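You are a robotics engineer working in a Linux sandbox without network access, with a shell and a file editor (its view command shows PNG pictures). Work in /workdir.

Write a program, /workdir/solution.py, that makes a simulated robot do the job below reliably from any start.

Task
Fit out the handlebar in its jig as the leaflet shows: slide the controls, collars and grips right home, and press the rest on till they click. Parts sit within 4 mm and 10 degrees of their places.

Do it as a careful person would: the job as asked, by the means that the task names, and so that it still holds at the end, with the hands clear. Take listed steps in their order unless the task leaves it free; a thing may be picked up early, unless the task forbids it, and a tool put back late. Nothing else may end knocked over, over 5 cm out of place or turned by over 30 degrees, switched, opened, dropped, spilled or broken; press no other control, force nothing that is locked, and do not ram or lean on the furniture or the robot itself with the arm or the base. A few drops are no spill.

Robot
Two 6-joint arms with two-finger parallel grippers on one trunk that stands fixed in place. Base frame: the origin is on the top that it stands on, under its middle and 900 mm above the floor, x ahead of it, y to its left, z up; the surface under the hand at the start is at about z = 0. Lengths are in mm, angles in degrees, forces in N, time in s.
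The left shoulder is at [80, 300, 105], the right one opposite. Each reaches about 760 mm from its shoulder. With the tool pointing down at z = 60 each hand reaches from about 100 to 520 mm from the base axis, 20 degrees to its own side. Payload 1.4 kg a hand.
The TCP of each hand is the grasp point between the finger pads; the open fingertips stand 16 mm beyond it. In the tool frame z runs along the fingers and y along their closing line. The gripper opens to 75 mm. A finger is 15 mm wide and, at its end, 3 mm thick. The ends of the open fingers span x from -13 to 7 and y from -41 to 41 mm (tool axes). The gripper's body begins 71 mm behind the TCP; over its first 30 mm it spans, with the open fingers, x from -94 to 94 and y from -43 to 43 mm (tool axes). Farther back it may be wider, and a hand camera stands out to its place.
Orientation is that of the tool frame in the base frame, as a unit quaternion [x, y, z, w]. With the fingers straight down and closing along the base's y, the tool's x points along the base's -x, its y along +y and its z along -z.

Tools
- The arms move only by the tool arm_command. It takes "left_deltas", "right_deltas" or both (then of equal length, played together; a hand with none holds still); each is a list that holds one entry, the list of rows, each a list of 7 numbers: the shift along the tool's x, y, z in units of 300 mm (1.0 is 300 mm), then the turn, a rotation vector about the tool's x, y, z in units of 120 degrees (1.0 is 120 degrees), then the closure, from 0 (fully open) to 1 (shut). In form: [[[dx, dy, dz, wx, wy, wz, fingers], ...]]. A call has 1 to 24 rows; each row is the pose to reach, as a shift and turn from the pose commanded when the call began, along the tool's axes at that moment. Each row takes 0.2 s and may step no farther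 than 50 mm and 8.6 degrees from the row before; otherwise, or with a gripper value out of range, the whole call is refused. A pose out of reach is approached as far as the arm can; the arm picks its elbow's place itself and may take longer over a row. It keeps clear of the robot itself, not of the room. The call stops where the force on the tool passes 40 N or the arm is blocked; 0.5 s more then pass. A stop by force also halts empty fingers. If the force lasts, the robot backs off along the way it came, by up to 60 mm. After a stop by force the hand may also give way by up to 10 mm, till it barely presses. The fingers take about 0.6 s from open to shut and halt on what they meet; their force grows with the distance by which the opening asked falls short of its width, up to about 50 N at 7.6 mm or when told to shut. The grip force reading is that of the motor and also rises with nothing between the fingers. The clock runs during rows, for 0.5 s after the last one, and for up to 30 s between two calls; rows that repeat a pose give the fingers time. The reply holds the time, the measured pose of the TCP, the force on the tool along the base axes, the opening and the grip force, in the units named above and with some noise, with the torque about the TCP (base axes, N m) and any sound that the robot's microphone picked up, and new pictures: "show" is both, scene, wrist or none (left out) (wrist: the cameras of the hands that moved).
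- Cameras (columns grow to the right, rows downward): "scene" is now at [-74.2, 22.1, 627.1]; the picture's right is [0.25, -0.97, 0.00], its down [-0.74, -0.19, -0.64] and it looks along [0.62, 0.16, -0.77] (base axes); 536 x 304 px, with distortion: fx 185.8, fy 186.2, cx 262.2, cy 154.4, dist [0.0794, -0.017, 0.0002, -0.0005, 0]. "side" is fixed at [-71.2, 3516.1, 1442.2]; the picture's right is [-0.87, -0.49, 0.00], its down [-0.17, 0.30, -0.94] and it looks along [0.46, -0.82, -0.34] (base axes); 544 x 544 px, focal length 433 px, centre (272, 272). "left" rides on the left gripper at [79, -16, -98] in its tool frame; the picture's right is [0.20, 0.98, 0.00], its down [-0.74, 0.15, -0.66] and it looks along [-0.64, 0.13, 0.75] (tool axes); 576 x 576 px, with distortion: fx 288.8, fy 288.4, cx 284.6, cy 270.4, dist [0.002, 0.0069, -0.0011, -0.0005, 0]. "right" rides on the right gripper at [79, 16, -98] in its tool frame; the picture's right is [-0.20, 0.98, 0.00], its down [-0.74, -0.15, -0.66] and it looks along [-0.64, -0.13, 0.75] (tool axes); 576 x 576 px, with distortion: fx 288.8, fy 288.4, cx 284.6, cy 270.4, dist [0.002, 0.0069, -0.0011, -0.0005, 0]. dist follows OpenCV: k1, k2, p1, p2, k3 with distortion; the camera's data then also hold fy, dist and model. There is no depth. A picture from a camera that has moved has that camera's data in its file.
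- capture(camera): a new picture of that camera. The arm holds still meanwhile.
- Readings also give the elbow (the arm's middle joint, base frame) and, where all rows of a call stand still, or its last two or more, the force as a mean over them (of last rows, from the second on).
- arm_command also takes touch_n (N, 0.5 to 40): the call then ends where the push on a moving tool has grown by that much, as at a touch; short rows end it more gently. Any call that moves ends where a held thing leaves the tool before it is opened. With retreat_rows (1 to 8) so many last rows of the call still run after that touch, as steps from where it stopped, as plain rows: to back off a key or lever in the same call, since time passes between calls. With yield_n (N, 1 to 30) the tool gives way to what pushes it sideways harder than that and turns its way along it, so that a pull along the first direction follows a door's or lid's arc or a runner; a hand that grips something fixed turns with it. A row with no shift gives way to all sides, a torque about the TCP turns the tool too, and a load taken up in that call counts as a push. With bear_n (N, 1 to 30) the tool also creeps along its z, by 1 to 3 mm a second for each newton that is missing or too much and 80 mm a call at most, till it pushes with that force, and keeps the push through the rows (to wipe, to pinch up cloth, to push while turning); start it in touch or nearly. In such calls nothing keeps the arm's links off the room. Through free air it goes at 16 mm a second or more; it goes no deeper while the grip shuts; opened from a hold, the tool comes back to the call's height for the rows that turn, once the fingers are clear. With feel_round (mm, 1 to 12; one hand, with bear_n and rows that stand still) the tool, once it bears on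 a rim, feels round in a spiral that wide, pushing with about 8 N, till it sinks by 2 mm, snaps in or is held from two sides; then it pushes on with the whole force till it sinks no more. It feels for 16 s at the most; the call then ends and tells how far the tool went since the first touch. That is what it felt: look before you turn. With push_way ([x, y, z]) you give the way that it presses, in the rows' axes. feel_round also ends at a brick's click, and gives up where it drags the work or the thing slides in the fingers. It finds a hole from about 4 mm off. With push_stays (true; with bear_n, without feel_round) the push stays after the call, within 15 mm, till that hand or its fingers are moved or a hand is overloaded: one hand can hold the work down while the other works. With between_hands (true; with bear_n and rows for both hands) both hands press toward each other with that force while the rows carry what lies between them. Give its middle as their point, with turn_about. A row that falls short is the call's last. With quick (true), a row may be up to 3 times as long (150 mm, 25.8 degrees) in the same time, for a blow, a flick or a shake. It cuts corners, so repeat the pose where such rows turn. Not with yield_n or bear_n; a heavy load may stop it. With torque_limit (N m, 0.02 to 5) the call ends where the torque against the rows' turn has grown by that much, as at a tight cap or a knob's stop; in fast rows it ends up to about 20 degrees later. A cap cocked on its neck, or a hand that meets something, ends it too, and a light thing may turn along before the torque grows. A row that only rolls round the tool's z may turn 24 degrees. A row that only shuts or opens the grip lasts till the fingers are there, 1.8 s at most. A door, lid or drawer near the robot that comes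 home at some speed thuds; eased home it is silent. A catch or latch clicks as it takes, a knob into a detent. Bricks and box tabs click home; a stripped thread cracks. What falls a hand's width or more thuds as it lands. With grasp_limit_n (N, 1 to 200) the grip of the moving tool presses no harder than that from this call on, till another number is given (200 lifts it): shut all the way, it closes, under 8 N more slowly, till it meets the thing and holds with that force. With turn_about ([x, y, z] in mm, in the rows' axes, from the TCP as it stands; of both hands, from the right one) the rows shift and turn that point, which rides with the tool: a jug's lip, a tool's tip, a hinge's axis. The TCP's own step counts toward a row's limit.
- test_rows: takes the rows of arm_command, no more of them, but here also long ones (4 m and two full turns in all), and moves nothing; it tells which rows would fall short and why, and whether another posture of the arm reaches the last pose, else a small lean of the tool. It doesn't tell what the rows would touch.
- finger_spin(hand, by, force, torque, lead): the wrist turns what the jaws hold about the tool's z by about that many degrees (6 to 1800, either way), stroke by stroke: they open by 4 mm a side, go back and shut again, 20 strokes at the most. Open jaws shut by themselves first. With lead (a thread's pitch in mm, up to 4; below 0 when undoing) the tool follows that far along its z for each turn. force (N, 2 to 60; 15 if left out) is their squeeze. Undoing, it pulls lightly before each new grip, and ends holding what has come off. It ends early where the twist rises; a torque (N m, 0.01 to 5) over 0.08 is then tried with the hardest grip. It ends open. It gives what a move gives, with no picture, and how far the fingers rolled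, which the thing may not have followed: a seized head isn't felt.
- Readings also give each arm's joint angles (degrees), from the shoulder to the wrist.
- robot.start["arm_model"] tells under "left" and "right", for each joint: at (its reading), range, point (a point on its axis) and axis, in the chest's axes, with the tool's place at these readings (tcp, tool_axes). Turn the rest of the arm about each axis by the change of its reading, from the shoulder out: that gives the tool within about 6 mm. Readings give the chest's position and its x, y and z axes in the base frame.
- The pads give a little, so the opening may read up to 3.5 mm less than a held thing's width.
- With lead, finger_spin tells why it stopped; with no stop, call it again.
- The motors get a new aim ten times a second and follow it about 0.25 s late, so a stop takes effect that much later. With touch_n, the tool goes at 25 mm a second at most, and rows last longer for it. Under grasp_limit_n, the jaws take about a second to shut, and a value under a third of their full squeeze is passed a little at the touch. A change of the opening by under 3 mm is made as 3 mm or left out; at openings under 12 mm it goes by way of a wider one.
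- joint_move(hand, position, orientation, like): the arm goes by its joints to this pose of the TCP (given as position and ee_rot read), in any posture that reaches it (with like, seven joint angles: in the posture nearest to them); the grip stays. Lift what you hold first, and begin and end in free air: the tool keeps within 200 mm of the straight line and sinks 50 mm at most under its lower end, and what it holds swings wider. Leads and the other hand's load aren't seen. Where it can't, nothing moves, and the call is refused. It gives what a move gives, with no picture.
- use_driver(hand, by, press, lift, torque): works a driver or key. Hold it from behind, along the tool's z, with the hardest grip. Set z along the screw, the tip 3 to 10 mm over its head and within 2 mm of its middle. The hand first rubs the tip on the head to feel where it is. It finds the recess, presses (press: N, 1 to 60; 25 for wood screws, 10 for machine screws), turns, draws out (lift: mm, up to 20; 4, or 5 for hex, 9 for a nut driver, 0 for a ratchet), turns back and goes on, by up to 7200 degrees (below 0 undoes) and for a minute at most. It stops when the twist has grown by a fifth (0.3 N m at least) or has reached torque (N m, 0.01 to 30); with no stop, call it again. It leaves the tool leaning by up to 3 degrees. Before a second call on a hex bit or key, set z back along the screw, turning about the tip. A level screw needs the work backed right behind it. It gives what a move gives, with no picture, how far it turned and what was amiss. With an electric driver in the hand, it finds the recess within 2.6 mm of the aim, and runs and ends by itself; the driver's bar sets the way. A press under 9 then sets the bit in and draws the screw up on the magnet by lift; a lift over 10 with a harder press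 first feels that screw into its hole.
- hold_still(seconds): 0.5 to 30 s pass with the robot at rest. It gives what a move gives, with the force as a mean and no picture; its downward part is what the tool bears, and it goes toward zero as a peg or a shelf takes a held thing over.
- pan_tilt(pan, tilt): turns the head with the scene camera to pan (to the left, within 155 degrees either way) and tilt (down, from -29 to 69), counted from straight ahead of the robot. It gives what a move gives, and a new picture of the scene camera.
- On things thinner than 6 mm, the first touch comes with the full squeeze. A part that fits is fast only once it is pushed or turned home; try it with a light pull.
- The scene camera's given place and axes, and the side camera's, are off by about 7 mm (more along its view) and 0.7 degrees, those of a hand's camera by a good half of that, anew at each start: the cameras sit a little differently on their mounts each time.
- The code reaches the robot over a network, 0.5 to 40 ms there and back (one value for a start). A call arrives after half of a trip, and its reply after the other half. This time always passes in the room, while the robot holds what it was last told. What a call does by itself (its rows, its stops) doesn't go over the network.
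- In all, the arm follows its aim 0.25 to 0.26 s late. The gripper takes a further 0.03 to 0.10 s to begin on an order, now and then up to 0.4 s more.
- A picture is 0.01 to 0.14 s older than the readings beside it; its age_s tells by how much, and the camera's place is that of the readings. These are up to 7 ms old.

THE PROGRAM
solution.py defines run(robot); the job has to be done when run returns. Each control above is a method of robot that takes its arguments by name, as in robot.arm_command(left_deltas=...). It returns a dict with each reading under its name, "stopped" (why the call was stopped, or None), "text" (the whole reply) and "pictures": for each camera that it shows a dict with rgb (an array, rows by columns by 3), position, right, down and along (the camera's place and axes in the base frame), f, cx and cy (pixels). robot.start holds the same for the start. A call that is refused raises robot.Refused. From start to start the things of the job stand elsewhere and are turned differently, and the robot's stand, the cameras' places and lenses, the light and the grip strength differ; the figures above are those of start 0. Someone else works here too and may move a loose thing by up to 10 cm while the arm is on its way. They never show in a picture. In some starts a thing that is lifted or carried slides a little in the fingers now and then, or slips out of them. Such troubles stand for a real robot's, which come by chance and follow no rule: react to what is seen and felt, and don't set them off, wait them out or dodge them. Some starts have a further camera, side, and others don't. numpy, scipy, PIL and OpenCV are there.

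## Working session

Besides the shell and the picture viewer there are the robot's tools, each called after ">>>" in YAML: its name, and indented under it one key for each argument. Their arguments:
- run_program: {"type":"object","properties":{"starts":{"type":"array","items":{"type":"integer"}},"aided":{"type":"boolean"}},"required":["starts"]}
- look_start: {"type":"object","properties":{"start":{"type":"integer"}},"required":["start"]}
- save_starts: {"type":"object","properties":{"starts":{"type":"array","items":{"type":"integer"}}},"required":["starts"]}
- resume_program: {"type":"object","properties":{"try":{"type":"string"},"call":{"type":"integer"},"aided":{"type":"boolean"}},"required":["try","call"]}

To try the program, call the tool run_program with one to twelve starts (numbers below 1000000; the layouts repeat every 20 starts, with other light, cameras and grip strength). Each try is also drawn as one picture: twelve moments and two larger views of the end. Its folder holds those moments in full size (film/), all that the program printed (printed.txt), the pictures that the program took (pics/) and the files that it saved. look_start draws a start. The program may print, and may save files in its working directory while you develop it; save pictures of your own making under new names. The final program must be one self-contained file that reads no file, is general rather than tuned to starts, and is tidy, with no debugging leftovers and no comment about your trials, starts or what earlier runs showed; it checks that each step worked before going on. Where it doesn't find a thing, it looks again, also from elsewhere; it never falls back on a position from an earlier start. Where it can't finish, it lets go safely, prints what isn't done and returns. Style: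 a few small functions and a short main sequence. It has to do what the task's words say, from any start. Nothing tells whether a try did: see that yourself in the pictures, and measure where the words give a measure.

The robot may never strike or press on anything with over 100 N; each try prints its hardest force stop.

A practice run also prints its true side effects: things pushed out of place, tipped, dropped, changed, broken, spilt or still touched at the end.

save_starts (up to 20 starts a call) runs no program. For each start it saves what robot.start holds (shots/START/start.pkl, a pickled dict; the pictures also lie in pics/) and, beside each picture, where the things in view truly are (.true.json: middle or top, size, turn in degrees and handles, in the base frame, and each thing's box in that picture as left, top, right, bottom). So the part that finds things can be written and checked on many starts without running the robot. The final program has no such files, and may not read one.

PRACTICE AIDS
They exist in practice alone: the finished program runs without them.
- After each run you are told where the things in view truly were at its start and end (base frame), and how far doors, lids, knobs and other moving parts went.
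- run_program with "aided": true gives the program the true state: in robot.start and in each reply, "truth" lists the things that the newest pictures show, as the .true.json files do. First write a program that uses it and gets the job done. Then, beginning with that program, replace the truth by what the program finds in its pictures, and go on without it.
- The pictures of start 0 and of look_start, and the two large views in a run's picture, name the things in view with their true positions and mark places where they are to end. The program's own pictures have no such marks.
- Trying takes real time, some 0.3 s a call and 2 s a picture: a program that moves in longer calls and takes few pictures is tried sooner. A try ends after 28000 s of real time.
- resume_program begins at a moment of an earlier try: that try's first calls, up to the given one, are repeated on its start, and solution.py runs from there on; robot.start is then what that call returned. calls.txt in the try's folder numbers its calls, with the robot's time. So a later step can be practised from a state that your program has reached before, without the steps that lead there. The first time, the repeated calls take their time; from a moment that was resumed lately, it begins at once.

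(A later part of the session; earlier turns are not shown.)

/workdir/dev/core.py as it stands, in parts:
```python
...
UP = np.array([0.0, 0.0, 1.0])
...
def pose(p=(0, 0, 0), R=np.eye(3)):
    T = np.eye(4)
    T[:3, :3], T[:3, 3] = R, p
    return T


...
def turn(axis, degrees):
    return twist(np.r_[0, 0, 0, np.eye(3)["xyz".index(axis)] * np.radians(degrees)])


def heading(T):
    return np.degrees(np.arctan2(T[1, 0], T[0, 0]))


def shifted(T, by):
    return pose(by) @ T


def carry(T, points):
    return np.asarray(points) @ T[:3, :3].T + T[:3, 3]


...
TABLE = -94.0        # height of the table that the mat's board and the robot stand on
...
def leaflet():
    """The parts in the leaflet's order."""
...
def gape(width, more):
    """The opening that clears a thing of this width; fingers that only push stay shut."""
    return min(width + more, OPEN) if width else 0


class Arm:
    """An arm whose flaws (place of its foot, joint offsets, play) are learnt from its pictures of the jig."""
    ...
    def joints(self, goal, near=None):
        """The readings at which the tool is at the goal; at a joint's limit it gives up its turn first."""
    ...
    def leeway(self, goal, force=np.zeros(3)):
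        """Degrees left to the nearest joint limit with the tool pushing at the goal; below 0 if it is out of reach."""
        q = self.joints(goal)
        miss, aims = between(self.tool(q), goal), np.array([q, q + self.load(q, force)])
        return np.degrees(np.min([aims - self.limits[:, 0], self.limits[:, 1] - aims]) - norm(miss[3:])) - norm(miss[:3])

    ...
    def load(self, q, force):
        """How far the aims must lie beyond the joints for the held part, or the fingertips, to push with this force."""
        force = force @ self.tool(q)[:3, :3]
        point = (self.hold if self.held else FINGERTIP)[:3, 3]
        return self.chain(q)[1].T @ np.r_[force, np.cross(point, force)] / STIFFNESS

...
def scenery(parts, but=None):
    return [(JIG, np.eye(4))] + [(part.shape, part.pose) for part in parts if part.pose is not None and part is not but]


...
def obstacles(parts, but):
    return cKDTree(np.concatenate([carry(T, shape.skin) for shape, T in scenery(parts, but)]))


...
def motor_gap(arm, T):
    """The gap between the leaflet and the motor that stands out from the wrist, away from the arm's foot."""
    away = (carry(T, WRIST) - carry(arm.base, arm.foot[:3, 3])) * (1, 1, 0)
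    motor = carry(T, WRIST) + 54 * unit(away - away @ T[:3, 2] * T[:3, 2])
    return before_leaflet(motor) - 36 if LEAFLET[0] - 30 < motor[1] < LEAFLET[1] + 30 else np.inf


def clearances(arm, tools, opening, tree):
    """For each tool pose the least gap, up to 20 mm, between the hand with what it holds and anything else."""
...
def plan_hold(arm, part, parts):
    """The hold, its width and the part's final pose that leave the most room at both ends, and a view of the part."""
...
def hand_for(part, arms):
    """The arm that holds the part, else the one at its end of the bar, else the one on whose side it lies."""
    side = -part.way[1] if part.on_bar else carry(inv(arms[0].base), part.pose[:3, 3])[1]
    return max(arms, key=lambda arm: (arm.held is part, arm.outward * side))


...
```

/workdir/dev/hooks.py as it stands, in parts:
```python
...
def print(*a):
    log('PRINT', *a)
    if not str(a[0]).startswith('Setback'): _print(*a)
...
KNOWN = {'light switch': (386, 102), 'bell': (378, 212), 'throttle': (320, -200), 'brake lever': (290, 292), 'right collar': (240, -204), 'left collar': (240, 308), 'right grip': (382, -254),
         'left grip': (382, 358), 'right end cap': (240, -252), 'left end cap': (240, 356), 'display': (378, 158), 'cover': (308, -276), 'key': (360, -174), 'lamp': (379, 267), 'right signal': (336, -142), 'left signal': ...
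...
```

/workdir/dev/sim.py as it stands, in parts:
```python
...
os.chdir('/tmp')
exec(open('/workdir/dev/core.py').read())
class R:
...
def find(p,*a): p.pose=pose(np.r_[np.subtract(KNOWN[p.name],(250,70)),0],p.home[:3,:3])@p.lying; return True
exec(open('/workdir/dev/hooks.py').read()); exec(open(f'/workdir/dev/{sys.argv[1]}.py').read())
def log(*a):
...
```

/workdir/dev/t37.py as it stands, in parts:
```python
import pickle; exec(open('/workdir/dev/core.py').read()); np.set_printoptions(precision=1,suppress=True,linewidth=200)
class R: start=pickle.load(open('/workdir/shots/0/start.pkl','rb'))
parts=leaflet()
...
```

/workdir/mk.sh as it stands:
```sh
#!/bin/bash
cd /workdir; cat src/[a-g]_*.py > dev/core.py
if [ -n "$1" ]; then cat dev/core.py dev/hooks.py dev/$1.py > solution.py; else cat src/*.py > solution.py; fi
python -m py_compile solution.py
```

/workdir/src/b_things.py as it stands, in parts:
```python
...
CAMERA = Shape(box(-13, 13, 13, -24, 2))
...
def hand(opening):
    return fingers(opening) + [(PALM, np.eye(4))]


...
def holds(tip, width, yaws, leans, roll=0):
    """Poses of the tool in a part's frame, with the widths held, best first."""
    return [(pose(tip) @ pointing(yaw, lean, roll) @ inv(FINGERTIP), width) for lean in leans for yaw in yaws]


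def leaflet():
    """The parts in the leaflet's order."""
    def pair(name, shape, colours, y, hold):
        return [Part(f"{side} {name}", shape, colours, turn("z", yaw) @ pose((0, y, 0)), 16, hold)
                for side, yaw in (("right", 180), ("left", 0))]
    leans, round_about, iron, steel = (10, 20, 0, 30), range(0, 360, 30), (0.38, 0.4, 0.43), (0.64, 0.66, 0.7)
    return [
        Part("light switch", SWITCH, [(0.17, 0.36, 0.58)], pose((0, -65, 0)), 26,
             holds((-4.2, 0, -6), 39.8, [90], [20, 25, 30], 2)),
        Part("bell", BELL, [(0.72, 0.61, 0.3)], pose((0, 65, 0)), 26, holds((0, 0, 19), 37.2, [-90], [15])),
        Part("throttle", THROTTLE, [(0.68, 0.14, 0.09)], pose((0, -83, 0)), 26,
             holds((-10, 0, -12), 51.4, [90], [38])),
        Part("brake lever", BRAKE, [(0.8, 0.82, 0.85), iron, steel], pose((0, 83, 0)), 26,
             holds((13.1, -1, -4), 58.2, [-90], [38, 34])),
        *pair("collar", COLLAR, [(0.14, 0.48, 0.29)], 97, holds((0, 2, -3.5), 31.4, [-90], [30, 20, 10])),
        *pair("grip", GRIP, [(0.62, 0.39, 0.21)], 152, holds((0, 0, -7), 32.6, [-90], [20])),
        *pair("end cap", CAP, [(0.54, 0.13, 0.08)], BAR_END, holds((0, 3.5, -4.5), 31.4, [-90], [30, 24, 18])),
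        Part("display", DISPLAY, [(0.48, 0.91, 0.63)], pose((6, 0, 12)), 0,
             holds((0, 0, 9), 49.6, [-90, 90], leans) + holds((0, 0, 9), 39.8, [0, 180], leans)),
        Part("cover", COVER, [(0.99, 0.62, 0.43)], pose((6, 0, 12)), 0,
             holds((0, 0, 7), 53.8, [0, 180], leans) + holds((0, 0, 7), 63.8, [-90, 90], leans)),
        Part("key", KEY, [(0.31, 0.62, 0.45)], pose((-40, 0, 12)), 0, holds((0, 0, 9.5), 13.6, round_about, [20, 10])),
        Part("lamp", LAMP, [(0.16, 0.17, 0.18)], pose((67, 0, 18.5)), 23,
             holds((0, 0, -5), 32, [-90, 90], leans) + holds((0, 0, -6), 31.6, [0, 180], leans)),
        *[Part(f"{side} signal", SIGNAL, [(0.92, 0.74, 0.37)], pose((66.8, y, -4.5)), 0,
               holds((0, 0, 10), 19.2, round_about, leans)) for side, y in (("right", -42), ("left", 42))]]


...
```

```bash
cd /workdir; cat > dev/t38.py <<'E'
import pickle; exec(open('/workdir/dev/core.py').read()); np.set_printoptions(precision=1,suppress=True,linewidth=200)
exec('KNOWN'+open('/workdir/dev/hooks.py').read().split('\nKNOWN')[1].split('\nmain')[0])
class R: start=pickle.load(open('/workdir/shots/0/start.pkl','rb'))
parts=leaflet(); arms=[Arm(R,s) for s in ('right','left')]
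for a in arms: a.base=pose((-250,-70,TABLE))
for p in parts: p.pose=pose(np.r_[np.subtract(KNOWN[p.name],(250,70)),0],p.home[:3,:3])@p.lying
for p in parts:
    arm=hand_for(p,arms); hold,w,home=plan_hold(arm,p,parts); tree=obstacles(parts,p)
    A,B=p.pose@hold,home@hold
    print('%-13s'%p.name,'motor %.0f clear %.1f leeway %.0f | end clear %.1f leeway %.0f'%(min(motor_gap(arm,A),99),clearances(arm,[A],gape(w,16),tree)[0],arm.leeway(A),clearances(arm,[B],gape(w,10),tree)[0],arm.leeway(B,p.way*28*p.clicks)))
    if p.name in('display','lamp'):
        for h,w in p.holds:
            A,B=p.pose@h,home@h
            print('     ',round(heading(h@turn('y',180))),round(np.degrees(np.arccos(-h[2,2]))),'motor %.0f clear %.1f leeway %.0f | end clear %.1f leeway %.0f'%(min(motor_gap(arm,A),99),clearances(arm,[A],gape(w,16),tree)[0],arm.leeway(A),clearances(arm,[B],gape(w,10),tree)[0],arm.leeway(B,p.way*28*p.clicks))) if arm.leeway(A)>0 else 0
    p.pose=p.home=home
E
python dev/t38.py
```

```text
light switch  motor 11 clear 2.5 leeway 19 | end clear 6.2 leeway 32
bell          motor 9 clear 8.8 leeway 26 | end clear 16.7 leeway 20
throttle      motor 99 clear 12.0 leeway 35 | end clear 6.7 leeway 54
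brake lever   motor 99 clear 0.6 leeway 12 | end clear 4.9 leeway 31
right collar  motor 99 clear 12.1 leeway 36 | end clear 5.4 leeway 32
left collar   motor 99 clear 11.4 leeway 6 | end clear 2.4 leeway 27
right grip    motor 99 clear 8.3 leeway 32 | end clear 10.4 leeway 32
left grip     motor 99 clear 8.0 leeway 13 | end clear 9.9 leeway 20
right end cap motor 99 clear 8.2 leeway 25 | end clear 7.3 leeway 31
left end cap  motor 99 clear 11.2 leeway 5 | end clear 5.9 leeway 13
display       motor 3 clear 2.2 leeway 37 | end clear 5.0 leeway 20
      -90 10 motor 5 clear 0.6 leeway 33 | end clear 5.7 leeway 18
      90 10 motor 2 clear 2.4 leeway 6 | end clear 5.7 leeway -17
      -90 20 motor 3 clear 2.2 leeway 37 | end clear 5.0 leeway 20
      -90 0 motor 6 clear 0.4 leeway 28 | end clear 5.1 leeway 9
      90 0 motor 1 clear 0.6 leeway 11 | end clear 5.1 leeway -13
      -90 30 motor 1 clear 0.6 leeway 41 | end clear 4.0 leeway 24
      0 10 motor -6 clear -9.2 leeway 38 | end clear 5.7 leeway 17
      0 20 motor 31 clear 0.2 leeway 50 | end clear 5.1 leeway 19
      0 0 motor -43 clear -42.7 leeway 26 | end clear 5.0 leeway 10
      0 30 motor 69 clear 0.4 leeway 51 | end clear 4.1 leeway 21
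cover         motor 99 clear 6.6 leeway 39 | end clear 4.1 leeway 9
key           motor 45 clear 9.1 leeway 53 | end clear 6.3 leeway 9
lamp          motor 99 clear 13.1 leeway 29 | end clear 2.4 leeway 20
      -90 10 motor 1 clear 0.8 leeway 30 | end clear 2.8 leeway 16
      90 10 motor 99 clear 14.2 leeway 24 | end clear 2.8 leeway -11
      -90 20 motor 99 clear 13.1 leeway 29 | end clear 2.4 leeway 20
      90 20 motor -0 clear -0.1 leeway 18 | end clear 2.9 leeway -16
      -90 0 motor 1 clear 0.5 leeway 29 | end clear 2.7 leeway 8
      90 0 motor 99 clear 14.4 leeway 29 | end clear 2.7 leeway -7
      -90 30 motor 99 clear 11.8 leeway 24 | end clear 2.0 leeway 24
      90 30 motor -1 clear -1.2 leeway 11 | end clear 2.1 leeway -21
      0 10 motor -10 clear -9.6 leeway 39 | end clear 15.8 leeway 17
      0 20 motor 27 clear 0.7 leeway 51 | end clear 15.6 leeway 21
      0 0 motor -46 clear -45.6 leeway 26 | end clear 15.9 leeway 8
      0 30 motor 64 clear 0.6 leeway 44 | end clear 11.5 leeway 26
right signal  motor 72 clear 9.6 leeway 53 | end clear 4.2 leeway 22
left signal   motor 50 clear 2.8 leeway 53 | end clear 5.2 leeway 21
```

```bash
cd /workdir; for s in 32 33 34 35 36 37 38 39 40 41; do grep -E "PLAN brake|seen brake" runs/014_start$s/log.txt | head -4 | sed -E 's/.*(lean [0-9]+).*/\1/; s/.*tcp(.*)op.*/\1/; s/  */ /g' | tr '\n' '|'; echo; done; cat >> dev/t38.py <<'E'
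print()
for p in parts: p.pose=pose(np.r_[np.subtract(KNOWN[p.name],(250,70)),0],leaflet()[parts.index(p)].home[:3,:3])@p.lying
for p in parts:
    arm=hand_for(p,arms)
    if p.name in ('light switch','brake lever','display'):
      for hold,w in p.holds[:3]:
        for g in (16,10):
          for k,(sh,T) in enumerate(hand(gape(w,g))+[(CAMERA,arm.mount)]):
            pts=carry(p.pose@hold@T,sh.skin)
            for o,To in scenery(parts,p):
                d,i=cKDTree(carry(To,o.skin)).query(pts)
                if d.min()<4: print(p.name,round(np.degrees(np.arccos(-hold[2,2]))),g,'solid',k,'at',sh.skin[d.argmin()],'world',pts[d.argmin()],'%.1f'%d.min())
    p.pose=p.home
E
python dev/t38.py | sed -n '/^$/,$p'
```

```text
lean 34| [ 8.9 7.1 40.1] f [ 0.6 -1.3 -0.2] | [12. 10.1 12.4] f [0.2 4.4 4.2] | [13.7 10.2 9.1] f [0.6 2.3 3.4] |
lean 34| [ 7.1 7.1 40.1] f [ 0. -1.6 0.6] | [13.4 8.8 9.5] f [0.5 1.6 1.5] | [ 4.7 5.1 48.4] f [-0.4 -1.2 -2.4] |
lean 34| [ 6.6 9. 40.2] f [ 1. -0.4 0.8] | [12.2 10.3 9.6] f [-0.6 0.3 1.3] | [13.2 7.3 9.6] f [-2.3 -0.8 -1.5] |
lean 34| [ 7.3 7.3 40.9] f [ 0.5 -1. 1.2] | [14. 9.1 9.9] f [-0.9 -0.4 2.1] | [ 1.8 4.3 55.6] f [-0.6 -1.2 -2. ] |

lean 34| [ 9.6 8.8 40.6] f [-0.3 0.4 1.6] | [14.3 7.5 9.7] f [0.1 1.8 2.4] | [ 5. 3.8 54.8] f [-2.5 -0.2 -1.1] |
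lean 34| [ 8.5 8.8 38.6] f [1.1 1.1 1.1] | [12.8 9.7 12.7] f [-0.7 4.4 5.7] | [13. 9.8 11.9] f [-0.7 3. 5.1] |
lean 34| [ 5.4 7.6 40.4] f [ 0.2 -0.6 1. ] | [14.7 9.2 8.3] f [-0.1 1.3 1.3] | [14.2 9.3 8.2] f [2.1 2.7 0.3] |
lean 38| [ 9. 8.8 41.6] f [ 0.2 -0.7 1.6] | [12.6 11.6 10.2] f [-0.5 2. 1.5] | [11.8 9.9 9.5] f [-2.9 -0.3 -0.3] |
lean 34| [ 2. 10.3 39.1] f [-0.4 0.3 1.7] | [14. 6.5 10.4] f [0.1 0.7 1.6] | [ 4.6 7.5 48.2] f [-0.5 -1.5 -2.3] |

light switch 20 16 solid 0 at [  6.3  22.7 -46.1] world [83.2  5.4 -3.9] 2.2
light switch 25 16 solid 0 at [  6.3  23.3 -47.2] world [82.6  0.1 -5.4] 0.9
light switch 25 10 solid 0 at [  6.3  23.8 -48.2] world [85.1 -0.3 -4.5] 3.4
light switch 30 16 solid 0 at [  4.1  23.8 -48.2] world [82.  -3.1 -6.3] 0.4
light switch 30 10 solid 0 at [  6.3  25.  -50.4] world [83.9 -6.1 -5.6] 1.9
brake lever 38 16 solid 1 at [-47.2 -10.1 -30.7] world [  5.9 212.1   6.3] 2.2
brake lever 38 10 solid 1 at [-47.2 -14.1 -30.7] world [  4.9 212.1   6.3] 2.1
brake lever 34 16 solid 1 at [-45.4  -7.7 -28.7] world [  8.3 207.9   2.7] 0.6
brake lever 34 10 solid 1 at [-45.4 -11.5 -28.7] world [  7.5 207.9   2.7] 0.3
display 10 16 solid 1 at [-58.4 -21.2 -43. ] world [74.  40.1 -4.7] 0.4
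display 10 10 solid 1 at [-45.6 -20.4 -40.9] world [77.8 52.3 -8.9] 0.6
display 20 16 solid 1 at [-52.8 -14.1 -36.8] world [81.1 55.9 -5.1] 2.2
display 20 10 solid 1 at [-52.8 -16.4 -36.8] world [81.8 55.9 -5.1] 2.3
```

```bash
cd /workdir; cat > /tmp/t.py <<'E'
exec(open('/workdir/dev/t38.py').read().split('for p in parts:\n')[0])
for p in parts[:3]: p.pose=p.home
p=parts[3]; arm=arms[1]; tree=obstacles(parts,p)
for lean in (34,36,38,40,42):
    hold,w=holds((13.1,-1,-4),58.2,[-90],[lean])[0]; A,B=p.pose@hold,p.home@hold
    print(lean,clearances(arm,[shifted(A,UP*h) for h in (0,10,20,32)],gape(w,16),tree),[round(arm.leeway(shifted(A,UP*h))) for h in (0,32)],np.degrees(arm.joints(A)),'end',clearances(arm,[B,shifted(B,(0,149,0))],gape(w,8),tree),round(arm.leeway(B)),round(arm.leeway(shifted(B,(0,149,0)))),np.degrees(arm.joints(shifted(B,(0,149,0)))))
E
python /tmp/t.py
```

```text
34 [0.6 1.1 0.9 4.5] [12, 12] [ -13.     0.7  122.9   65.    57.  -105.5] end [ 4.  19.8] 31 6 [ -18.    -9.2  119.1   81.8   57.9 -111.4]
36 [1.  1.7 2.3 5.4] [10, 10] [ -14.3    1.7  122.6   65.9   55.3 -107.5] end [ 4.4 20. ] 32 4 [ -19.5   -8.1  118.9   82.9   56.4 -113.7]
38 [2.2 3.3 3.9 6.2] [8, 8] [ -15.6    2.7  122.2   66.9   53.6 -109.6] end [ 4.9 20. ] 32 2 [ -21.    -7.   118.7   84.    54.9 -116. ]
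40 [4.5 5.2 5.4 7.1] [6, 6] [ -16.9    3.9  121.8   68.    52.  -111.7] end [ 5.4 20. ] 32 0 [ -22.    -6.3  118.6   84.6   53.9 -116.9]
42 [6.8 6.9 6.9 8. ] [4, 4] [ -18.2    5.1  121.4   69.2   50.5 -113.8] end [ 5.7 20. ] 33 -1 [ -22.8   -5.8  118.5   84.8   53.2 -116.9]
```

```bash
cd /workdir; sed -i 's/58.2, \[-90\], \[38, 34\]/58.2, [-90], [36, 34]/' src/b_things.py; ./mk.sh full; export OMP_NUM_THREADS=1 OPENBLAS_NUM_THREADS=1; python dev/smoke.py | tail -8; python dev/sim.py full 0 | tail -3
```

```text
[0] >> survey
[1] TEXT arm_c foo F [-0.6, 0.4, 0.7] [-0.5, -0.1, -0.5]
[2] TEXT joint foo F [-0.6, 0.4, 0.7] [-0.5, -0.1, -0.5]
[2] SETBACK in survey the hand met something on its way
[2] PRINT Giving up: the hand met something on its way.
[2] PRINT Not fitted: light switch, bell, throttle, brake lever, right collar, left collar, right grip, left grip, right end cap, left end cap, display, cover, key, lamp, right signal, left signal
[2] END cpu 0.2635003349999999 time 0.0

t757 n426 PLAN brake lever left t None lean 34 yaw [-90, -90] 58.2
All parts are fitted.
sim s 778.0 calls 438 cpu 18.850837230682373
```

>>> run_program:
  starts: [32,34,39,40,44,45,46,47,48,49,50,51]
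  aided: true

```text
start 32: the program ran to its end; ended at 2349 s after 1021 calls; force stops 0; side effects: handlebar grip r is still touched; handlebar blinker r is still touched; picture: runs/017_start32/film.png
truly, at the start (base frame, mm): brass bell middle [374.0, 212.0, 42.0], turned -90.0 degrees; hand brake lever middle [309.0, 340.0, 33.0], turned -90.0 degrees; light switch middle [381.0, 102.0, 35.0], turned -90.0 degrees; thumb throttle middle [310.0, -200.0, 33.0], turned -90.0 degrees; grip collar middle [240.0, 308.0, 28.0], turned 162.0 degrees; ribbed grip middle [382.0, 358.0, 28.0], turned 180.0 degrees; grip collar middle [240.0, -204.0, 28.0], turned -5.0 degrees; ribbed grip middle [382.0, -254.0, 28.0], turned -180.0 degrees; bar end cap middle [240.0, 356.0, 28.0], turned 174.0 degrees; bar end cap middle [240.0, -252.0, 28.0], turned 174.0 degrees; speed display middle [378.0, 158.0, 19.0], turned -90.0 degrees; display cover middle [308.0, -276.0, 21.0], turned -90.0 degrees; power key middle [360.0, -174.0, 20.0], turned -90.0 degrees; front lamp middle [379.0, 267.0, 32.0], turned -90.0 degrees; turn signal middle [336.0, -142.0, 24.0], turned -90.0 degrees; turn signal middle [388.0, -142.0, 24.0], turned -90.0 degrees
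truly, at the end (base frame, mm): brass bell middle [261.0, 10.0, 98.0], turned -89.0 degrees; hand brake lever middle [281.0, 76.0, 87.0], turned -89.0 degrees; light switch middle [262.0, -121.0, 90.0], turned -89.0 degrees; thumb throttle middle [257.0, -139.0, 89.0], turned -89.0 degrees; grip collar middle [264.0, 42.0, 93.0], turned 1.0 degrees; ribbed grip middle [263.0, 97.0, 93.0], turned 1.0 degrees; grip collar middle [267.0, -153.0, 93.0], turned 1.0 degrees; ribbed grip middle [268.0, -208.0, 93.0], turned 1.0 degrees; bar end cap middle [263.0, 154.0, 94.0], turned 1.0 degrees; bar end cap middle [269.0, -265.0, 94.0], turned 179.0 degrees; speed display middle [272.0, -55.0, 113.0], turned -89.0 degrees; display cover middle [272.0, -55.0, 115.0], turned -89.0 degrees; power key middle [226.0, -56.0, 114.0], turned -120.0 degrees; front lamp middle [333.0, -55.0, 110.0], turned -89.0 degrees; turn signal middle [333.0, -97.0, 102.0], turned -90.0 degrees; turn signal middle [358.0, -153.0, 24.0], turned -84.0 degrees
Giving up: the hand met something on its way.
Not fitted: left signal

start 34: the program ran to its end; ended at 1347 s after 646 calls; force stops 0; side effects: none; picture: runs/017_start34/film.png
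truly, at the start (base frame, mm): brass bell middle [374.0, 212.0, 42.0], turned -90.0 degrees; hand brake lever middle [309.0, 340.0, 33.0], turned -90.0 degrees; light switch middle [381.0, 102.0, 35.0], turned -90.0 degrees; thumb throttle middle [310.0, -200.0, 33.0], turned -90.0 degrees; grip collar middle [240.0, 308.0, 28.0], turned 162.0 degrees; ribbed grip middle [382.0, 358.0, 28.0], turned 180.0 degrees; grip collar middle [240.0, -204.0, 28.0], turned -5.0 degrees; ribbed grip middle [382.0, -254.0, 28.0], turned -180.0 degrees; bar end cap middle [240.0, 356.0, 28.0], turned 174.0 degrees; bar end cap middle [240.0, -252.0, 28.0], turned 174.0 degrees; speed display middle [378.0, 158.0, 19.0], turned -90.0 degrees; display cover middle [308.0, -276.0, 21.0], turned -90.0 degrees; power key middle [360.0, -174.0, 20.0], turned -90.0 degrees; front lamp middle [379.0, 267.0, 32.0], turned -90.0 degrees; turn signal middle [336.0, -142.0, 24.0], turned -90.0 degrees; turn signal middle [388.0, -142.0, 24.0], turned -90.0 degrees
truly, at the end (base frame, mm): brass bell middle [244.0, 136.0, 98.0], turned -90.0 degrees; hand brake lever middle [265.0, 201.0, 86.0], turned -90.0 degrees; light switch middle [241.0, 6.0, 90.0], turned -91.0 degrees; thumb throttle middle [236.0, -12.0, 89.0], turned -91.0 degrees; grip collar middle [248.0, 168.0, 93.0], turned 177.0 degrees; ribbed grip middle [248.0, 223.0, 93.0], turned 0.0 degrees; grip collar middle [246.0, -27.0, 93.0], turned -1.0 degrees; ribbed grip middle [245.0, -81.0, 93.0], turned -1.0 degrees; bar end cap middle [249.0, 280.0, 94.0], turned 178.0 degrees; bar end cap middle [245.0, -139.0, 94.0], turned -166.0 degrees; speed display middle [253.0, 70.0, 113.0], turned -90.0 degrees; display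 cover middle [253.0, 70.0, 115.0], turned -91.0 degrees; power key middle [207.0, 71.0, 114.0], turned -121.0 degrees; front lamp middle [314.0, 70.0, 110.0], turned -90.0 degrees; turn signal middle [313.0, 28.0, 102.0], turned -90.0 degrees; turn signal middle [314.0, 112.0, 102.0], turned -37.0 degrees
All parts are fitted.

start 39: the program ran to its end; ended at 1603 s after 819 calls; force stops 0; side effects: none; picture: runs/017_start39/film.png
truly, at the start (base frame, mm): brass bell middle [374.0, 212.0, 42.0], turned -90.0 degrees; hand brake lever middle [309.0, 340.0, 33.0], turned -90.0 degrees; light switch middle [381.0, 102.0, 35.0], turned -90.0 degrees; thumb throttle middle [310.0, -200.0, 33.0], turned -90.0 degrees; grip collar middle [240.0, 308.0, 28.0], turned 162.0 degrees; ribbed grip middle [382.0, 358.0, 28.0], turned 180.0 degrees; grip collar middle [240.0, -204.0, 28.0], turned -5.0 degrees; ribbed grip middle [382.0, -254.0, 28.0], turned -180.0 degrees; bar end cap middle [240.0, 356.0, 28.0], turned 174.0 degrees; bar end cap middle [240.0, -252.0, 28.0], turned 174.0 degrees; speed display middle [378.0, 158.0, 19.0], turned -90.0 degrees; display cover middle [308.0, -276.0, 21.0], turned -90.0 degrees; power key middle [360.0, -174.0, 20.0], turned -90.0 degrees; front lamp middle [379.0, 267.0, 32.0], turned -90.0 degrees; turn signal middle [336.0, -142.0, 24.0], turned -90.0 degrees; turn signal middle [388.0, -142.0, 24.0], turned -90.0 degrees
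truly, at the end (base frame, mm): brass bell middle [247.0, 134.0, 98.0], turned -90.0 degrees; hand brake lever middle [267.0, 201.0, 87.0], turned -89.0 degrees; light switch middle [246.0, 4.0, 90.0], turned -90.0 degrees; thumb throttle middle [240.0, -14.0, 89.0], turned -90.0 degrees; grip collar middle [250.0, 170.0, 93.0], turned 180.0 degrees; ribbed grip middle [250.0, 230.0, 93.0], turned 0.0 degrees; grip collar middle [251.0, -28.0, 93.0], turned 0.0 degrees; ribbed grip middle [251.0, -83.0, 93.0], turned 0.0 degrees; bar end cap middle [252.0, 332.0, 23.0], turned 98.0 degrees; bar end cap middle [251.0, -140.0, 94.0], turned 0.0 degrees; speed display middle [256.0, 69.0, 113.0], turned -90.0 degrees; display cover middle [256.0, 69.0, 115.0], turned -90.0 degrees; power key middle [210.0, 69.0, 114.0], turned -120.0 degrees; front lamp middle [318.0, 69.0, 110.0], turned -90.0 degrees; turn signal middle [317.0, 27.0, 102.0], turned -91.0 degrees; turn signal middle [317.0, 111.0, 102.0], turned -92.0 degrees
Not fitted: brake lever

start 40: the program ran to its end; ended at 1240 s after 606 calls; force stops 0; side effects: none; picture: runs/017_start40/film.png
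truly, at the start (base frame, mm): brass bell middle [374.0, 212.0, 42.0], turned -90.0 degrees; hand brake lever middle [309.0, 340.0, 33.0], turned -90.0 degrees; light switch middle [381.0, 102.0, 35.0], turned -90.0 degrees; thumb throttle middle [310.0, -200.0, 33.0], turned -90.0 degrees; grip collar middle [240.0, 308.0, 28.0], turned 162.0 degrees; ribbed grip middle [382.0, 358.0, 28.0], turned 180.0 degrees; grip collar middle [240.0, -204.0, 28.0], turned -5.0 degrees; ribbed grip middle [382.0, -254.0, 28.0], turned -180.0 degrees; bar end cap middle [240.0, 356.0, 28.0], turned 174.0 degrees; bar end cap middle [240.0, -252.0, 28.0], turned 174.0 degrees; speed display middle [378.0, 158.0, 19.0], turned -90.0 degrees; display cover middle [308.0, -276.0, 21.0], turned -90.0 degrees; power key middle [360.0, -174.0, 20.0], turned -90.0 degrees; front lamp middle [379.0, 267.0, 32.0], turned -90.0 degrees; turn signal middle [336.0, -142.0, 24.0], turned -90.0 degrees; turn signal middle [388.0, -142.0, 24.0], turned -90.0 degrees
truly, at the end (base frame, mm): brass bell middle [245.0, 135.0, 98.0], turned -88.0 degrees; hand brake lever middle [266.0, 202.0, 86.0], turned -89.0 degrees; light switch middle [246.0, 5.0, 90.0], turned -89.0 degrees; thumb throttle middle [241.0, -13.0, 89.0], turned -89.0 degrees; grip collar middle [249.0, 168.0, 93.0], turned 179.0 degrees; ribbed grip middle [248.0, 223.0, 93.0], turned 1.0 degrees; grip collar middle [251.0, -27.0, 93.0], turned 1.0 degrees; ribbed grip middle [252.0, -82.0, 93.0], turned 1.0 degrees; bar end cap middle [247.0, 279.0, 94.0], turned 13.0 degrees; bar end cap middle [253.0, -139.0, 94.0], turned 0.0 degrees; speed display middle [256.0, 70.0, 113.0], turned -89.0 degrees; display cover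 middle [256.0, 70.0, 115.0], turned -89.0 degrees; power key middle [210.0, 69.0, 114.0], turned -89.0 degrees; front lamp middle [318.0, 71.0, 110.0], turned -90.0 degrees; turn signal middle [318.0, 29.0, 102.0], turned -89.0 degrees; turn signal middle [316.0, 113.0, 102.0], turned -29.0 degrees
All parts are fitted.

start 44: the program ran to its end; ended at 1466 s after 707 calls; force stops 1, the hardest at 40 N; side effects: none; picture: runs/017_start44/film.png
truly, at the start (base frame, mm): brass bell middle [374.0, 212.0, 42.0], turned -90.0 degrees; hand brake lever middle [309.0, 340.0, 33.0], turned -90.0 degrees; light switch middle [381.0, 102.0, 35.0], turned -90.0 degrees; thumb throttle middle [310.0, -200.0, 33.0], turned -90.0 degrees; grip collar middle [240.0, 308.0, 28.0], turned 162.0 degrees; ribbed grip middle [382.0, 358.0, 28.0], turned 180.0 degrees; ribbed grip middle [382.0, -254.0, 28.0], turned -180.0 degrees; bar end cap middle [240.0, 356.0, 28.0], turned 174.0 degrees; speed display middle [378.0, 158.0, 19.0], turned -90.0 degrees; display cover middle [308.0, -276.0, 21.0], turned -90.0 degrees; power key middle [360.0, -174.0, 20.0], turned -90.0 degrees; front lamp middle [379.0, 267.0, 32.0], turned -90.0 degrees; turn signal middle [336.0, -142.0, 24.0], turned -90.0 degrees; turn signal middle [388.0, -142.0, 24.0], turned -90.0 degrees; crimp press sliding table middle [540.0, -360.0, 38.0], slid to 120.0 (shut 0.0, open 120.0); wheel hub bearing middle [320.0, -470.0, 41.0], slid to 0.0 (shut 0.0, open 7.0)
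truly, at the end (base frame, mm): brass bell middle [246.0, 135.0, 98.0], turned -90.0 degrees; hand brake lever middle [267.0, 200.0, 86.0], turned -90.0 degrees; light switch middle [245.0, 4.0, 90.0], turned -90.0 degrees; thumb throttle middle [240.0, -14.0, 89.0], turned -90.0 degrees; grip collar middle [250.0, 167.0, 93.0], turned 0.0 degrees; ribbed grip middle [250.0, 222.0, 93.0], turned 0.0 degrees; grip collar middle [250.0, -28.0, 93.0], turned 0.0 degrees; ribbed grip middle [250.0, -83.0, 93.0], turned 0.0 degrees; bar end cap middle [250.0, -140.0, 94.0], turned 0.0 degrees; speed display middle [256.0, 70.0, 113.0], turned -90.0 degrees; display cover middle [256.0, 70.0, 115.0], turned -90.0 degrees; power key middle [210.0, 70.0, 114.0], turned -121.0 degrees; front lamp middle [318.0, 70.0, 110.0], turned -90.0 degrees; turn signal middle [317.0, 28.0, 102.0], turned -90.0 degrees; turn signal middle [359.0, 134.0, 22.0], turned -36.0 degrees; wheel hub bearing middle [320.0, -470.0, 41.0], slid to 0.0 (shut 0.0, open 7.0)
truly, parts that move: crimp press sliding table slides from 0 (shut) to 120 (open) mm: 120 at the start, 120 to 120 on the way, 120 at the end; wheel hub bearing slides from 0 (shut) to 7 (open) mm: 0 at the start, 0 to 0 on the way, 0 at the end; pack charger mode dial turns from 0 (shut) to 120 (open) degrees: 0 at the start, 0 to 0 on the way, 0 at the end; programmer pin clamp turns from 0 (shut) to 100 (open) degrees: 100 at the start, 100 to 100 on the way, 100 at the end; service bench left top drawer slides from 0 (shut) to 368 (open) mm: 0 at the start, 0 to 0 on the way, 0 at the end; pack charger start button slides from 0 (shut) to 3 (open) mm: -0 at the start, -0 to -0 on the way, -0 at the end; bearing press sliding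 table slides from 0 (shut) to 120 (open) mm: 120 at the start, 120 to 120 on the way, 120 at the end; programmer start button slides from 0 (shut) to 3 (open) mm: -0 at the start, -0 to -0 on the way, -0 at the end
Not fitted: left signal

start 45: the program ran to its end; ended at 1976 s after 877 calls; force stops 0; side effects: none; picture: runs/017_start45/film.png
truly, at the start (base frame, mm): brass bell middle [374.0, 212.0, 42.0], turned -90.0 degrees; hand brake lever middle [309.0, 340.0, 33.0], turned -90.0 degrees; light switch middle [381.0, 102.0, 35.0], turned -90.0 degrees; thumb throttle middle [310.0, -200.0, 33.0], turned -90.0 degrees; grip collar middle [240.0, 308.0, 28.0], turned 162.0 degrees; ribbed grip middle [382.0, 358.0, 28.0], turned 180.0 degrees; grip collar middle [240.0, -204.0, 28.0], turned -5.0 degrees; ribbed grip middle [382.0, -254.0, 28.0], turned -180.0 degrees; bar end cap middle [240.0, 356.0, 28.0], turned 174.0 degrees; bar end cap middle [240.0, -252.0, 28.0], turned 174.0 degrees; speed display middle [378.0, 158.0, 19.0], turned -90.0 degrees; display cover middle [308.0, -276.0, 21.0], turned -90.0 degrees; power key middle [360.0, -174.0, 20.0], turned -90.0 degrees; front lamp middle [379.0, 267.0, 32.0], turned -90.0 degrees; turn signal middle [336.0, -142.0, 24.0], turned -90.0 degrees; turn signal middle [388.0, -142.0, 24.0], turned -90.0 degrees
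truly, at the end (base frame, mm): brass bell middle [246.0, 134.0, 98.0], turned -90.0 degrees; hand brake lever middle [267.0, 200.0, 86.0], turned -90.0 degrees; light switch middle [245.0, 4.0, 90.0], turned -90.0 degrees; thumb throttle middle [239.0, -14.0, 89.0], turned -90.0 degrees; grip collar middle [250.0, 167.0, 93.0], turned 0.0 degrees; ribbed grip middle [250.0, 221.0, 93.0], turned 0.0 degrees; grip collar middle [250.0, -28.0, 93.0], turned 0.0 degrees; ribbed grip middle [250.0, -83.0, 93.0], turned 0.0 degrees; bar end cap middle [250.0, 279.0, 94.0], turned 179.0 degrees; bar end cap middle [250.0, -140.0, 94.0], turned -180.0 degrees; speed display middle [256.0, 69.0, 113.0], turned -90.0 degrees; display cover middle [256.0, 69.0, 115.0], turned -90.0 degrees; power key middle [210.0, 69.0, 114.0], turned -120.0 degrees; front lamp middle [317.0, 69.0, 110.0], turned -90.0 degrees; turn signal middle [317.0, 27.0, 102.0], turned -88.0 degrees; turn signal middle [388.0, -143.0, 24.0], turned -87.0 degrees
Not fitted: left signal

start 46: the program ran to its end; ended at 786 s after 404 calls; force stops 0; side effects: none; picture: runs/017_start46/film.png
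truly, at the start (base frame, mm): brass bell middle [374.0, 212.0, 42.0], turned -90.0 degrees; hand brake lever middle [309.0, 340.0, 33.0], turned -90.0 degrees; light switch middle [381.0, 102.0, 35.0], turned -90.0 degrees; thumb throttle middle [310.0, -200.0, 33.0], turned -90.0 degrees; grip collar middle [240.0, 308.0, 28.0], turned 162.0 degrees; ribbed grip middle [382.0, 358.0, 28.0], turned 180.0 degrees; grip collar middle [240.0, -204.0, 28.0], turned -5.0 degrees; ribbed grip middle [382.0, -254.0, 28.0], turned -180.0 degrees; bar end cap middle [240.0, 356.0, 28.0], turned 174.0 degrees; bar end cap middle [240.0, -252.0, 28.0], turned 174.0 degrees; speed display middle [378.0, 158.0, 19.0], turned -90.0 degrees; display cover middle [308.0, -276.0, 21.0], turned -90.0 degrees; power key middle [360.0, -174.0, 20.0], turned -90.0 degrees; front lamp middle [379.0, 267.0, 32.0], turned -90.0 degrees; turn signal middle [336.0, -142.0, 24.0], turned -90.0 degrees; turn signal middle [388.0, -142.0, 24.0], turned -90.0 degrees
truly, at the end (base frame, mm): brass bell middle [246.0, 135.0, 98.0], turned -90.0 degrees; hand brake lever middle [267.0, 200.0, 86.0], turned -90.0 degrees; light switch middle [245.0, 5.0, 90.0], turned -90.0 degrees; thumb throttle middle [240.0, -13.0, 89.0], turned -90.0 degrees; grip collar middle [250.0, 167.0, 93.0], turned 0.0 degrees; ribbed grip middle [250.0, 222.0, 93.0], turned 0.0 degrees; grip collar middle [250.0, -27.0, 93.0], turned 0.0 degrees; ribbed grip middle [250.0, -83.0, 93.0], turned 0.0 degrees; bar end cap middle [250.0, 279.0, 94.0], turned 175.0 degrees; bar end cap middle [250.0, -140.0, 94.0], turned -180.0 degrees; speed display middle [321.0, 178.0, 19.0], turned -89.0 degrees; display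 cover middle [308.0, -276.0, 21.0], turned -90.0 degrees; power key middle [360.0, -174.0, 20.0], turned -90.0 degrees; front lamp middle [378.0, 267.0, 32.0], turned -90.0 degrees; turn signal middle [336.0, -142.0, 24.0], turned -90.0 degrees; turn signal middle [388.0, -142.0, 24.0], turned -90.0 degrees
Not fitted: display, cover, key, lamp, right signal, left signal

start 47: the program ran to its end; ended at 393 s after 177 calls; force stops 0; side effects: none; picture: runs/017_start47/film.png
truly, at the start (base frame, mm): brass bell middle [374.0, 212.0, 42.0], turned -90.0 degrees; hand brake lever middle [309.0, 340.0, 33.0], turned -90.0 degrees; light switch middle [381.0, 102.0, 35.0], turned -90.0 degrees; thumb throttle middle [310.0, -200.0, 33.0], turned -90.0 degrees; grip collar middle [240.0, 308.0, 28.0], turned 162.0 degrees; ribbed grip middle [382.0, 358.0, 28.0], turned 180.0 degrees; ribbed grip middle [382.0, -254.0, 28.0], turned -180.0 degrees; bar end cap middle [240.0, 356.0, 28.0], turned 174.0 degrees; speed display middle [378.0, 158.0, 19.0], turned -90.0 degrees; display cover middle [308.0, -276.0, 21.0], turned -90.0 degrees; power key middle [360.0, -174.0, 20.0], turned -90.0 degrees; front lamp middle [379.0, 267.0, 32.0], turned -90.0 degrees; turn signal middle [336.0, -142.0, 24.0], turned -90.0 degrees; turn signal middle [388.0, -142.0, 24.0], turned -90.0 degrees; crimp press sliding table middle [540.0, -360.0, 38.0], slid to 120.0 (shut 0.0, open 120.0); wheel hub bearing middle [320.0, -470.0, 41.0], slid to 0.0 (shut 0.0, open 7.0)
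truly, at the end (base frame, mm): brass bell middle [246.0, 135.0, 98.0], turned -90.0 degrees; hand brake lever middle [320.0, 334.0, 42.0], turned -74.0 degrees; grip collar middle [240.0, 308.0, 28.0], turned 180.0 degrees; ribbed grip middle [382.0, 358.0, 29.0], turned 180.0 degrees; grip collar middle [240.0, -204.0, 28.0], turned 0.0 degrees; ribbed grip middle [382.0, -254.0, 28.0], turned -180.0 degrees; bar end cap middle [240.0, 356.0, 28.0], turned 178.0 degrees; bar end cap middle [240.0, -252.0, 28.0], turned 2.0 degrees; speed display middle [378.0, 158.0, 19.0], turned -90.0 degrees; display cover middle [308.0, -276.0, 21.0], turned -90.0 degrees; power key middle [360.0, -174.0, 20.0], turned -90.0 degrees; front lamp middle [379.0, 267.0, 32.0], turned -90.0 degrees; turn signal middle [336.0, -142.0, 24.0], turned -90.0 degrees; turn signal middle [388.0, -142.0, 24.0], turned -90.0 degrees; wheel hub bearing middle [320.0, -470.0, 41.0], slid to 0.0 (shut 0.0, open 7.0); wheel hub middle [320.0, -470.0, 19.0], turned 0.0 degrees
truly, parts that move: crimp press sliding table slides from 0 (shut) to 120 (open) mm: 120 at the start, 120 to 120 on the way, 120 at the end; wheel hub bearing slides from 0 (shut) to 7 (open) mm: 0 at the start, 0 to 0 on the way, 0 at the end; pack charger mode dial turns from 0 (shut) to 120 (open) degrees: 0 at the start, 0 to 0 on the way, 0 at the end; programmer pin clamp turns from 0 (shut) to 100 (open) degrees: 100 at the start, 100 to 100 on the way, 100 at the end; service bench left top drawer slides from 0 (shut) to 368 (open) mm: 0 at the start, 0 to 0 on the way, 0 at the end; pack charger start button slides from 0 (shut) to 3 (open) mm: -0 at the start, -0 to -0 on the way, -0 at the end
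The brake lever is not to be found.
Not fitted: brake lever, right collar, left collar, right grip, left grip, right end cap, left end cap, display, cover, key, lamp, right signal, left signal

start 48: the program ran to its end; ended at 1381 s after 669 calls; force stops 0; side effects: none; picture: runs/017_start48/film.png
truly, at the start (base frame, mm): brass bell middle [374.0, 212.0, 42.0], turned -90.0 degrees; hand brake lever middle [309.0, 340.0, 33.0], turned -90.0 degrees; light switch middle [381.0, 102.0, 35.0], turned -90.0 degrees; thumb throttle middle [310.0, -200.0, 33.0], turned -90.0 degrees; grip collar middle [240.0, 308.0, 28.0], turned 162.0 degrees; ribbed grip middle [382.0, 358.0, 28.0], turned 180.0 degrees; grip collar middle [240.0, -204.0, 28.0], turned -5.0 degrees; ribbed grip middle [382.0, -254.0, 28.0], turned -180.0 degrees; bar end cap middle [240.0, 356.0, 28.0], turned 174.0 degrees; bar end cap middle [240.0, -252.0, 28.0], turned 174.0 degrees; speed display middle [378.0, 158.0, 19.0], turned -90.0 degrees; display cover middle [308.0, -276.0, 21.0], turned -90.0 degrees; power key middle [360.0, -174.0, 20.0], turned -90.0 degrees; front lamp middle [379.0, 267.0, 32.0], turned -90.0 degrees; turn signal middle [336.0, -142.0, 24.0], turned -90.0 degrees; turn signal middle [388.0, -142.0, 24.0], turned -90.0 degrees
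truly, at the end (base frame, mm): brass bell middle [246.0, 135.0, 98.0], turned -90.0 degrees; hand brake lever middle [266.0, 201.0, 86.0], turned -89.0 degrees; light switch middle [245.0, 5.0, 90.0], turned -90.0 degrees; thumb throttle middle [240.0, -13.0, 89.0], turned -90.0 degrees; grip collar middle [249.0, 168.0, 93.0], turned 180.0 degrees; ribbed grip middle [249.0, 223.0, 93.0], turned 0.0 degrees; grip collar middle [250.0, -27.0, 93.0], turned 0.0 degrees; ribbed grip middle [251.0, -82.0, 93.0], turned 0.0 degrees; bar end cap middle [249.0, 280.0, 94.0], turned 8.0 degrees; bar end cap middle [251.0, -139.0, 94.0], turned 0.0 degrees; speed display middle [256.0, 70.0, 113.0], turned -90.0 degrees; display cover middle [256.0, 70.0, 115.0], turned -89.0 degrees; power key middle [210.0, 70.0, 114.0], turned -119.0 degrees; front lamp middle [317.0, 70.0, 110.0], turned -91.0 degrees; turn signal middle [317.0, 28.0, 102.0], turned -90.0 degrees; turn signal middle [317.0, 112.0, 102.0], turned -31.0 degrees
truly, parts that move: wheel hub bearing slides from 0 (shut) to 7 (open) mm: 0 at the start, 0 to 0 on the way, 0 at the end; crimp press sliding table slides from 0 (shut) to 120 (open) mm: 120 at the start, 120 to 120 on the way, 120 at the end
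All parts are fitted.

start 49: the program ran to its end; ended at 1377 s after 661 calls; force stops 0; side effects: none; picture: runs/017_start49/film.png
truly, at the start (base frame, mm): brass bell middle [374.0, 212.0, 42.0], turned -90.0 degrees; hand brake lever middle [309.0, 340.0, 33.0], turned -90.0 degrees; light switch middle [381.0, 102.0, 35.0], turned -90.0 degrees; thumb throttle middle [310.0, -200.0, 33.0], turned -90.0 degrees; grip collar middle [240.0, 308.0, 28.0], turned 162.0 degrees; ribbed grip middle [382.0, 358.0, 28.0], turned 180.0 degrees; ribbed grip middle [382.0, -254.0, 28.0], turned -180.0 degrees; bar end cap middle [240.0, 356.0, 28.0], turned 174.0 degrees; speed display middle [378.0, 158.0, 19.0], turned -90.0 degrees; display cover middle [308.0, -276.0, 21.0], turned -90.0 degrees; power key middle [360.0, -174.0, 20.0], turned -90.0 degrees; front lamp middle [379.0, 267.0, 32.0], turned -90.0 degrees; turn signal middle [336.0, -142.0, 24.0], turned -90.0 degrees; turn signal middle [388.0, -142.0, 24.0], turned -90.0 degrees; crimp press sliding table middle [540.0, -360.0, 38.0], slid to 120.0 (shut 0.0, open 120.0); wheel hub bearing middle [320.0, -470.0, 41.0], slid to 0.0 (shut 0.0, open 7.0)
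truly, at the end (base frame, mm): brass bell middle [246.0, 135.0, 98.0], turned -90.0 degrees; hand brake lever middle [267.0, 201.0, 86.0], turned -90.0 degrees; grip collar middle [250.0, 167.0, 93.0], turned 1.0 degrees; ribbed grip middle [250.0, 223.0, 93.0], turned 0.0 degrees; grip collar middle [250.0, -27.0, 93.0], turned 0.0 degrees; ribbed grip middle [250.0, -82.0, 93.0], turned 0.0 degrees; bar end cap middle [250.0, -140.0, 94.0], turned -179.0 degrees; speed display middle [256.0, 70.0, 113.0], turned -90.0 degrees; display cover middle [256.0, 70.0, 115.0], turned -90.0 degrees; power key middle [210.0, 70.0, 114.0], turned -120.0 degrees; front lamp middle [317.0, 70.0, 110.0], turned -91.0 degrees; turn signal middle [317.0, 112.0, 102.0], turned -30.0 degrees; wheel hub bearing middle [320.0, -470.0, 41.0], slid to 0.0 (shut 0.0, open 7.0); wheel hub middle [320.0, -470.0, 19.0], turned 0.0 degrees; wheel hub bearing middle [260.0, -560.0, 41.0], slid to 0.0 (shut 0.0, open 7.0); wheel hub middle [260.0, -560.0, 19.0], turned 0.0 degrees
truly, parts that move: crimp press sliding table slides from 0 (shut) to 120 (open) mm: 120 at the start, 120 to 120 on the way, 120 at the end; wheel hub bearing slides from 0 (shut) to 7 (open) mm: 0 at the start, 0 to 0 on the way, 0 at the end; pack charger mode dial turns from 0 (shut) to 120 (open) degrees: 0 at the start, 0 to 0 on the way, 0 at the end; programmer pin clamp turns from 0 (shut) to 100 (open) degrees: 100 at the start, 100 to 100 on the way, 100 at the end; service bench left top drawer slides from 0 (shut) to 368 (open) mm: 0 at the start, 0 to 0 on the way, 0 at the end; programmer start button slides from 0 (shut) to 3 (open) mm: -0 at the start, -0 to -0 on the way, -0 at the end; pack charger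 start button slides from 0 (shut) to 3 (open) mm: -0 at the start, -0 to -0 on the way, -0 at the end
All parts are fitted.

start 50: the program ran to its end; ended at 1700 s after 745 calls; force stops 0; side effects: none; picture: runs/017_start50/film.png
truly, at the start (base frame, mm): brass bell middle [374.0, 212.0, 42.0], turned -90.0 degrees; hand brake lever middle [309.0, 340.0, 33.0], turned -90.0 degrees; light switch middle [381.0, 102.0, 35.0], turned -90.0 degrees; thumb throttle middle [310.0, -200.0, 33.0], turned -90.0 degrees; grip collar middle [240.0, 308.0, 28.0], turned 162.0 degrees; ribbed grip middle [382.0, 358.0, 28.0], turned 180.0 degrees; grip collar middle [240.0, -204.0, 28.0], turned -5.0 degrees; ribbed grip middle [382.0, -254.0, 28.0], turned -180.0 degrees; bar end cap middle [240.0, 356.0, 28.0], turned 174.0 degrees; bar end cap middle [240.0, -252.0, 28.0], turned 174.0 degrees; speed display middle [378.0, 158.0, 19.0], turned -90.0 degrees; display cover middle [308.0, -276.0, 21.0], turned -90.0 degrees; power key middle [360.0, -174.0, 20.0], turned -90.0 degrees; front lamp middle [379.0, 267.0, 32.0], turned -90.0 degrees; turn signal middle [336.0, -142.0, 24.0], turned -90.0 degrees; turn signal middle [388.0, -142.0, 24.0], turned -90.0 degrees
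truly, at the end (base frame, mm): brass bell middle [238.0, 125.0, 98.0], turned -90.0 degrees; hand brake lever middle [260.0, 191.0, 86.0], turned -90.0 degrees; light switch middle [237.0, -6.0, 90.0], turned -90.0 degrees; thumb throttle middle [231.0, -24.0, 89.0], turned -91.0 degrees; grip collar middle [243.0, 157.0, 93.0], turned 0.0 degrees; ribbed grip middle [243.0, 212.0, 93.0], turned 0.0 degrees; grip collar middle [241.0, -38.0, 93.0], turned -1.0 degrees; ribbed grip middle [241.0, -93.0, 93.0], turned -1.0 degrees; bar end cap middle [234.0, 345.0, 28.0], turned 0.0 degrees; bar end cap middle [230.0, -276.0, 25.0], turned 82.0 degrees; speed display middle [371.0, 147.0, 19.0], turned -90.0 degrees; display cover middle [297.0, -286.0, 21.0], turned -90.0 degrees; power key middle [350.0, -184.0, 20.0], turned -90.0 degrees; front lamp middle [372.0, 256.0, 32.0], turned -90.0 degrees; turn signal middle [326.0, -152.0, 24.0], turned -90.0 degrees; turn signal middle [381.0, -204.0, 22.0], turned 12.0 degrees
Not fitted: right end cap, left end cap, display, cover, key, lamp, right signal, left signal

start 51: the program ran to its end; ended at 1351 s after 678 calls; force stops 0; side effects: none; picture: runs/017_start51/film.png
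truly, at the start (base frame, mm): brass bell middle [374.0, 212.0, 42.0], turned -90.0 degrees; hand brake lever middle [309.0, 340.0, 33.0], turned -90.0 degrees; light switch middle [381.0, 102.0, 35.0], turned -90.0 degrees; thumb throttle middle [310.0, -200.0, 33.0], turned -90.0 degrees; grip collar middle [240.0, 308.0, 28.0], turned 162.0 degrees; ribbed grip middle [382.0, 358.0, 28.0], turned 180.0 degrees; grip collar middle [240.0, -204.0, 28.0], turned -5.0 degrees; ribbed grip middle [382.0, -254.0, 28.0], turned -180.0 degrees; bar end cap middle [240.0, 356.0, 28.0], turned 174.0 degrees; bar end cap middle [240.0, -252.0, 28.0], turned 174.0 degrees; speed display middle [378.0, 158.0, 19.0], turned -90.0 degrees; display cover middle [308.0, -276.0, 21.0], turned -90.0 degrees; power key middle [360.0, -174.0, 20.0], turned -90.0 degrees; front lamp middle [379.0, 267.0, 32.0], turned -90.0 degrees; turn signal middle [336.0, -142.0, 24.0], turned -90.0 degrees; turn signal middle [388.0, -142.0, 24.0], turned -90.0 degrees
truly, at the end (base frame, mm): brass bell middle [245.0, 135.0, 98.0], turned -90.0 degrees; hand brake lever middle [266.0, 201.0, 86.0], turned -90.0 degrees; light switch middle [244.0, 5.0, 90.0], turned -90.0 degrees; thumb throttle middle [238.0, -13.0, 89.0], turned -90.0 degrees; grip collar middle [249.0, 167.0, 93.0], turned 0.0 degrees; ribbed grip middle [249.0, 222.0, 93.0], turned 0.0 degrees; grip collar middle [248.0, -27.0, 93.0], turned 0.0 degrees; ribbed grip middle [248.0, -82.0, 93.0], turned 0.0 degrees; bar end cap middle [249.0, 280.0, 94.0], turned 179.0 degrees; bar end cap middle [248.0, -139.0, 94.0], turned 0.0 degrees; speed display middle [254.0, 70.0, 113.0], turned -90.0 degrees; display cover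 middle [254.0, 70.0, 115.0], turned -90.0 degrees; power key middle [209.0, 70.0, 115.0], turned -117.0 degrees; front lamp middle [378.0, 266.0, 32.0], turned -90.0 degrees; turn signal middle [333.0, -143.0, 24.0], turned -91.0 degrees; turn signal middle [385.0, -143.0, 24.0], turned -91.0 degrees
Not fitted: key, lamp, right signal, left signal
```

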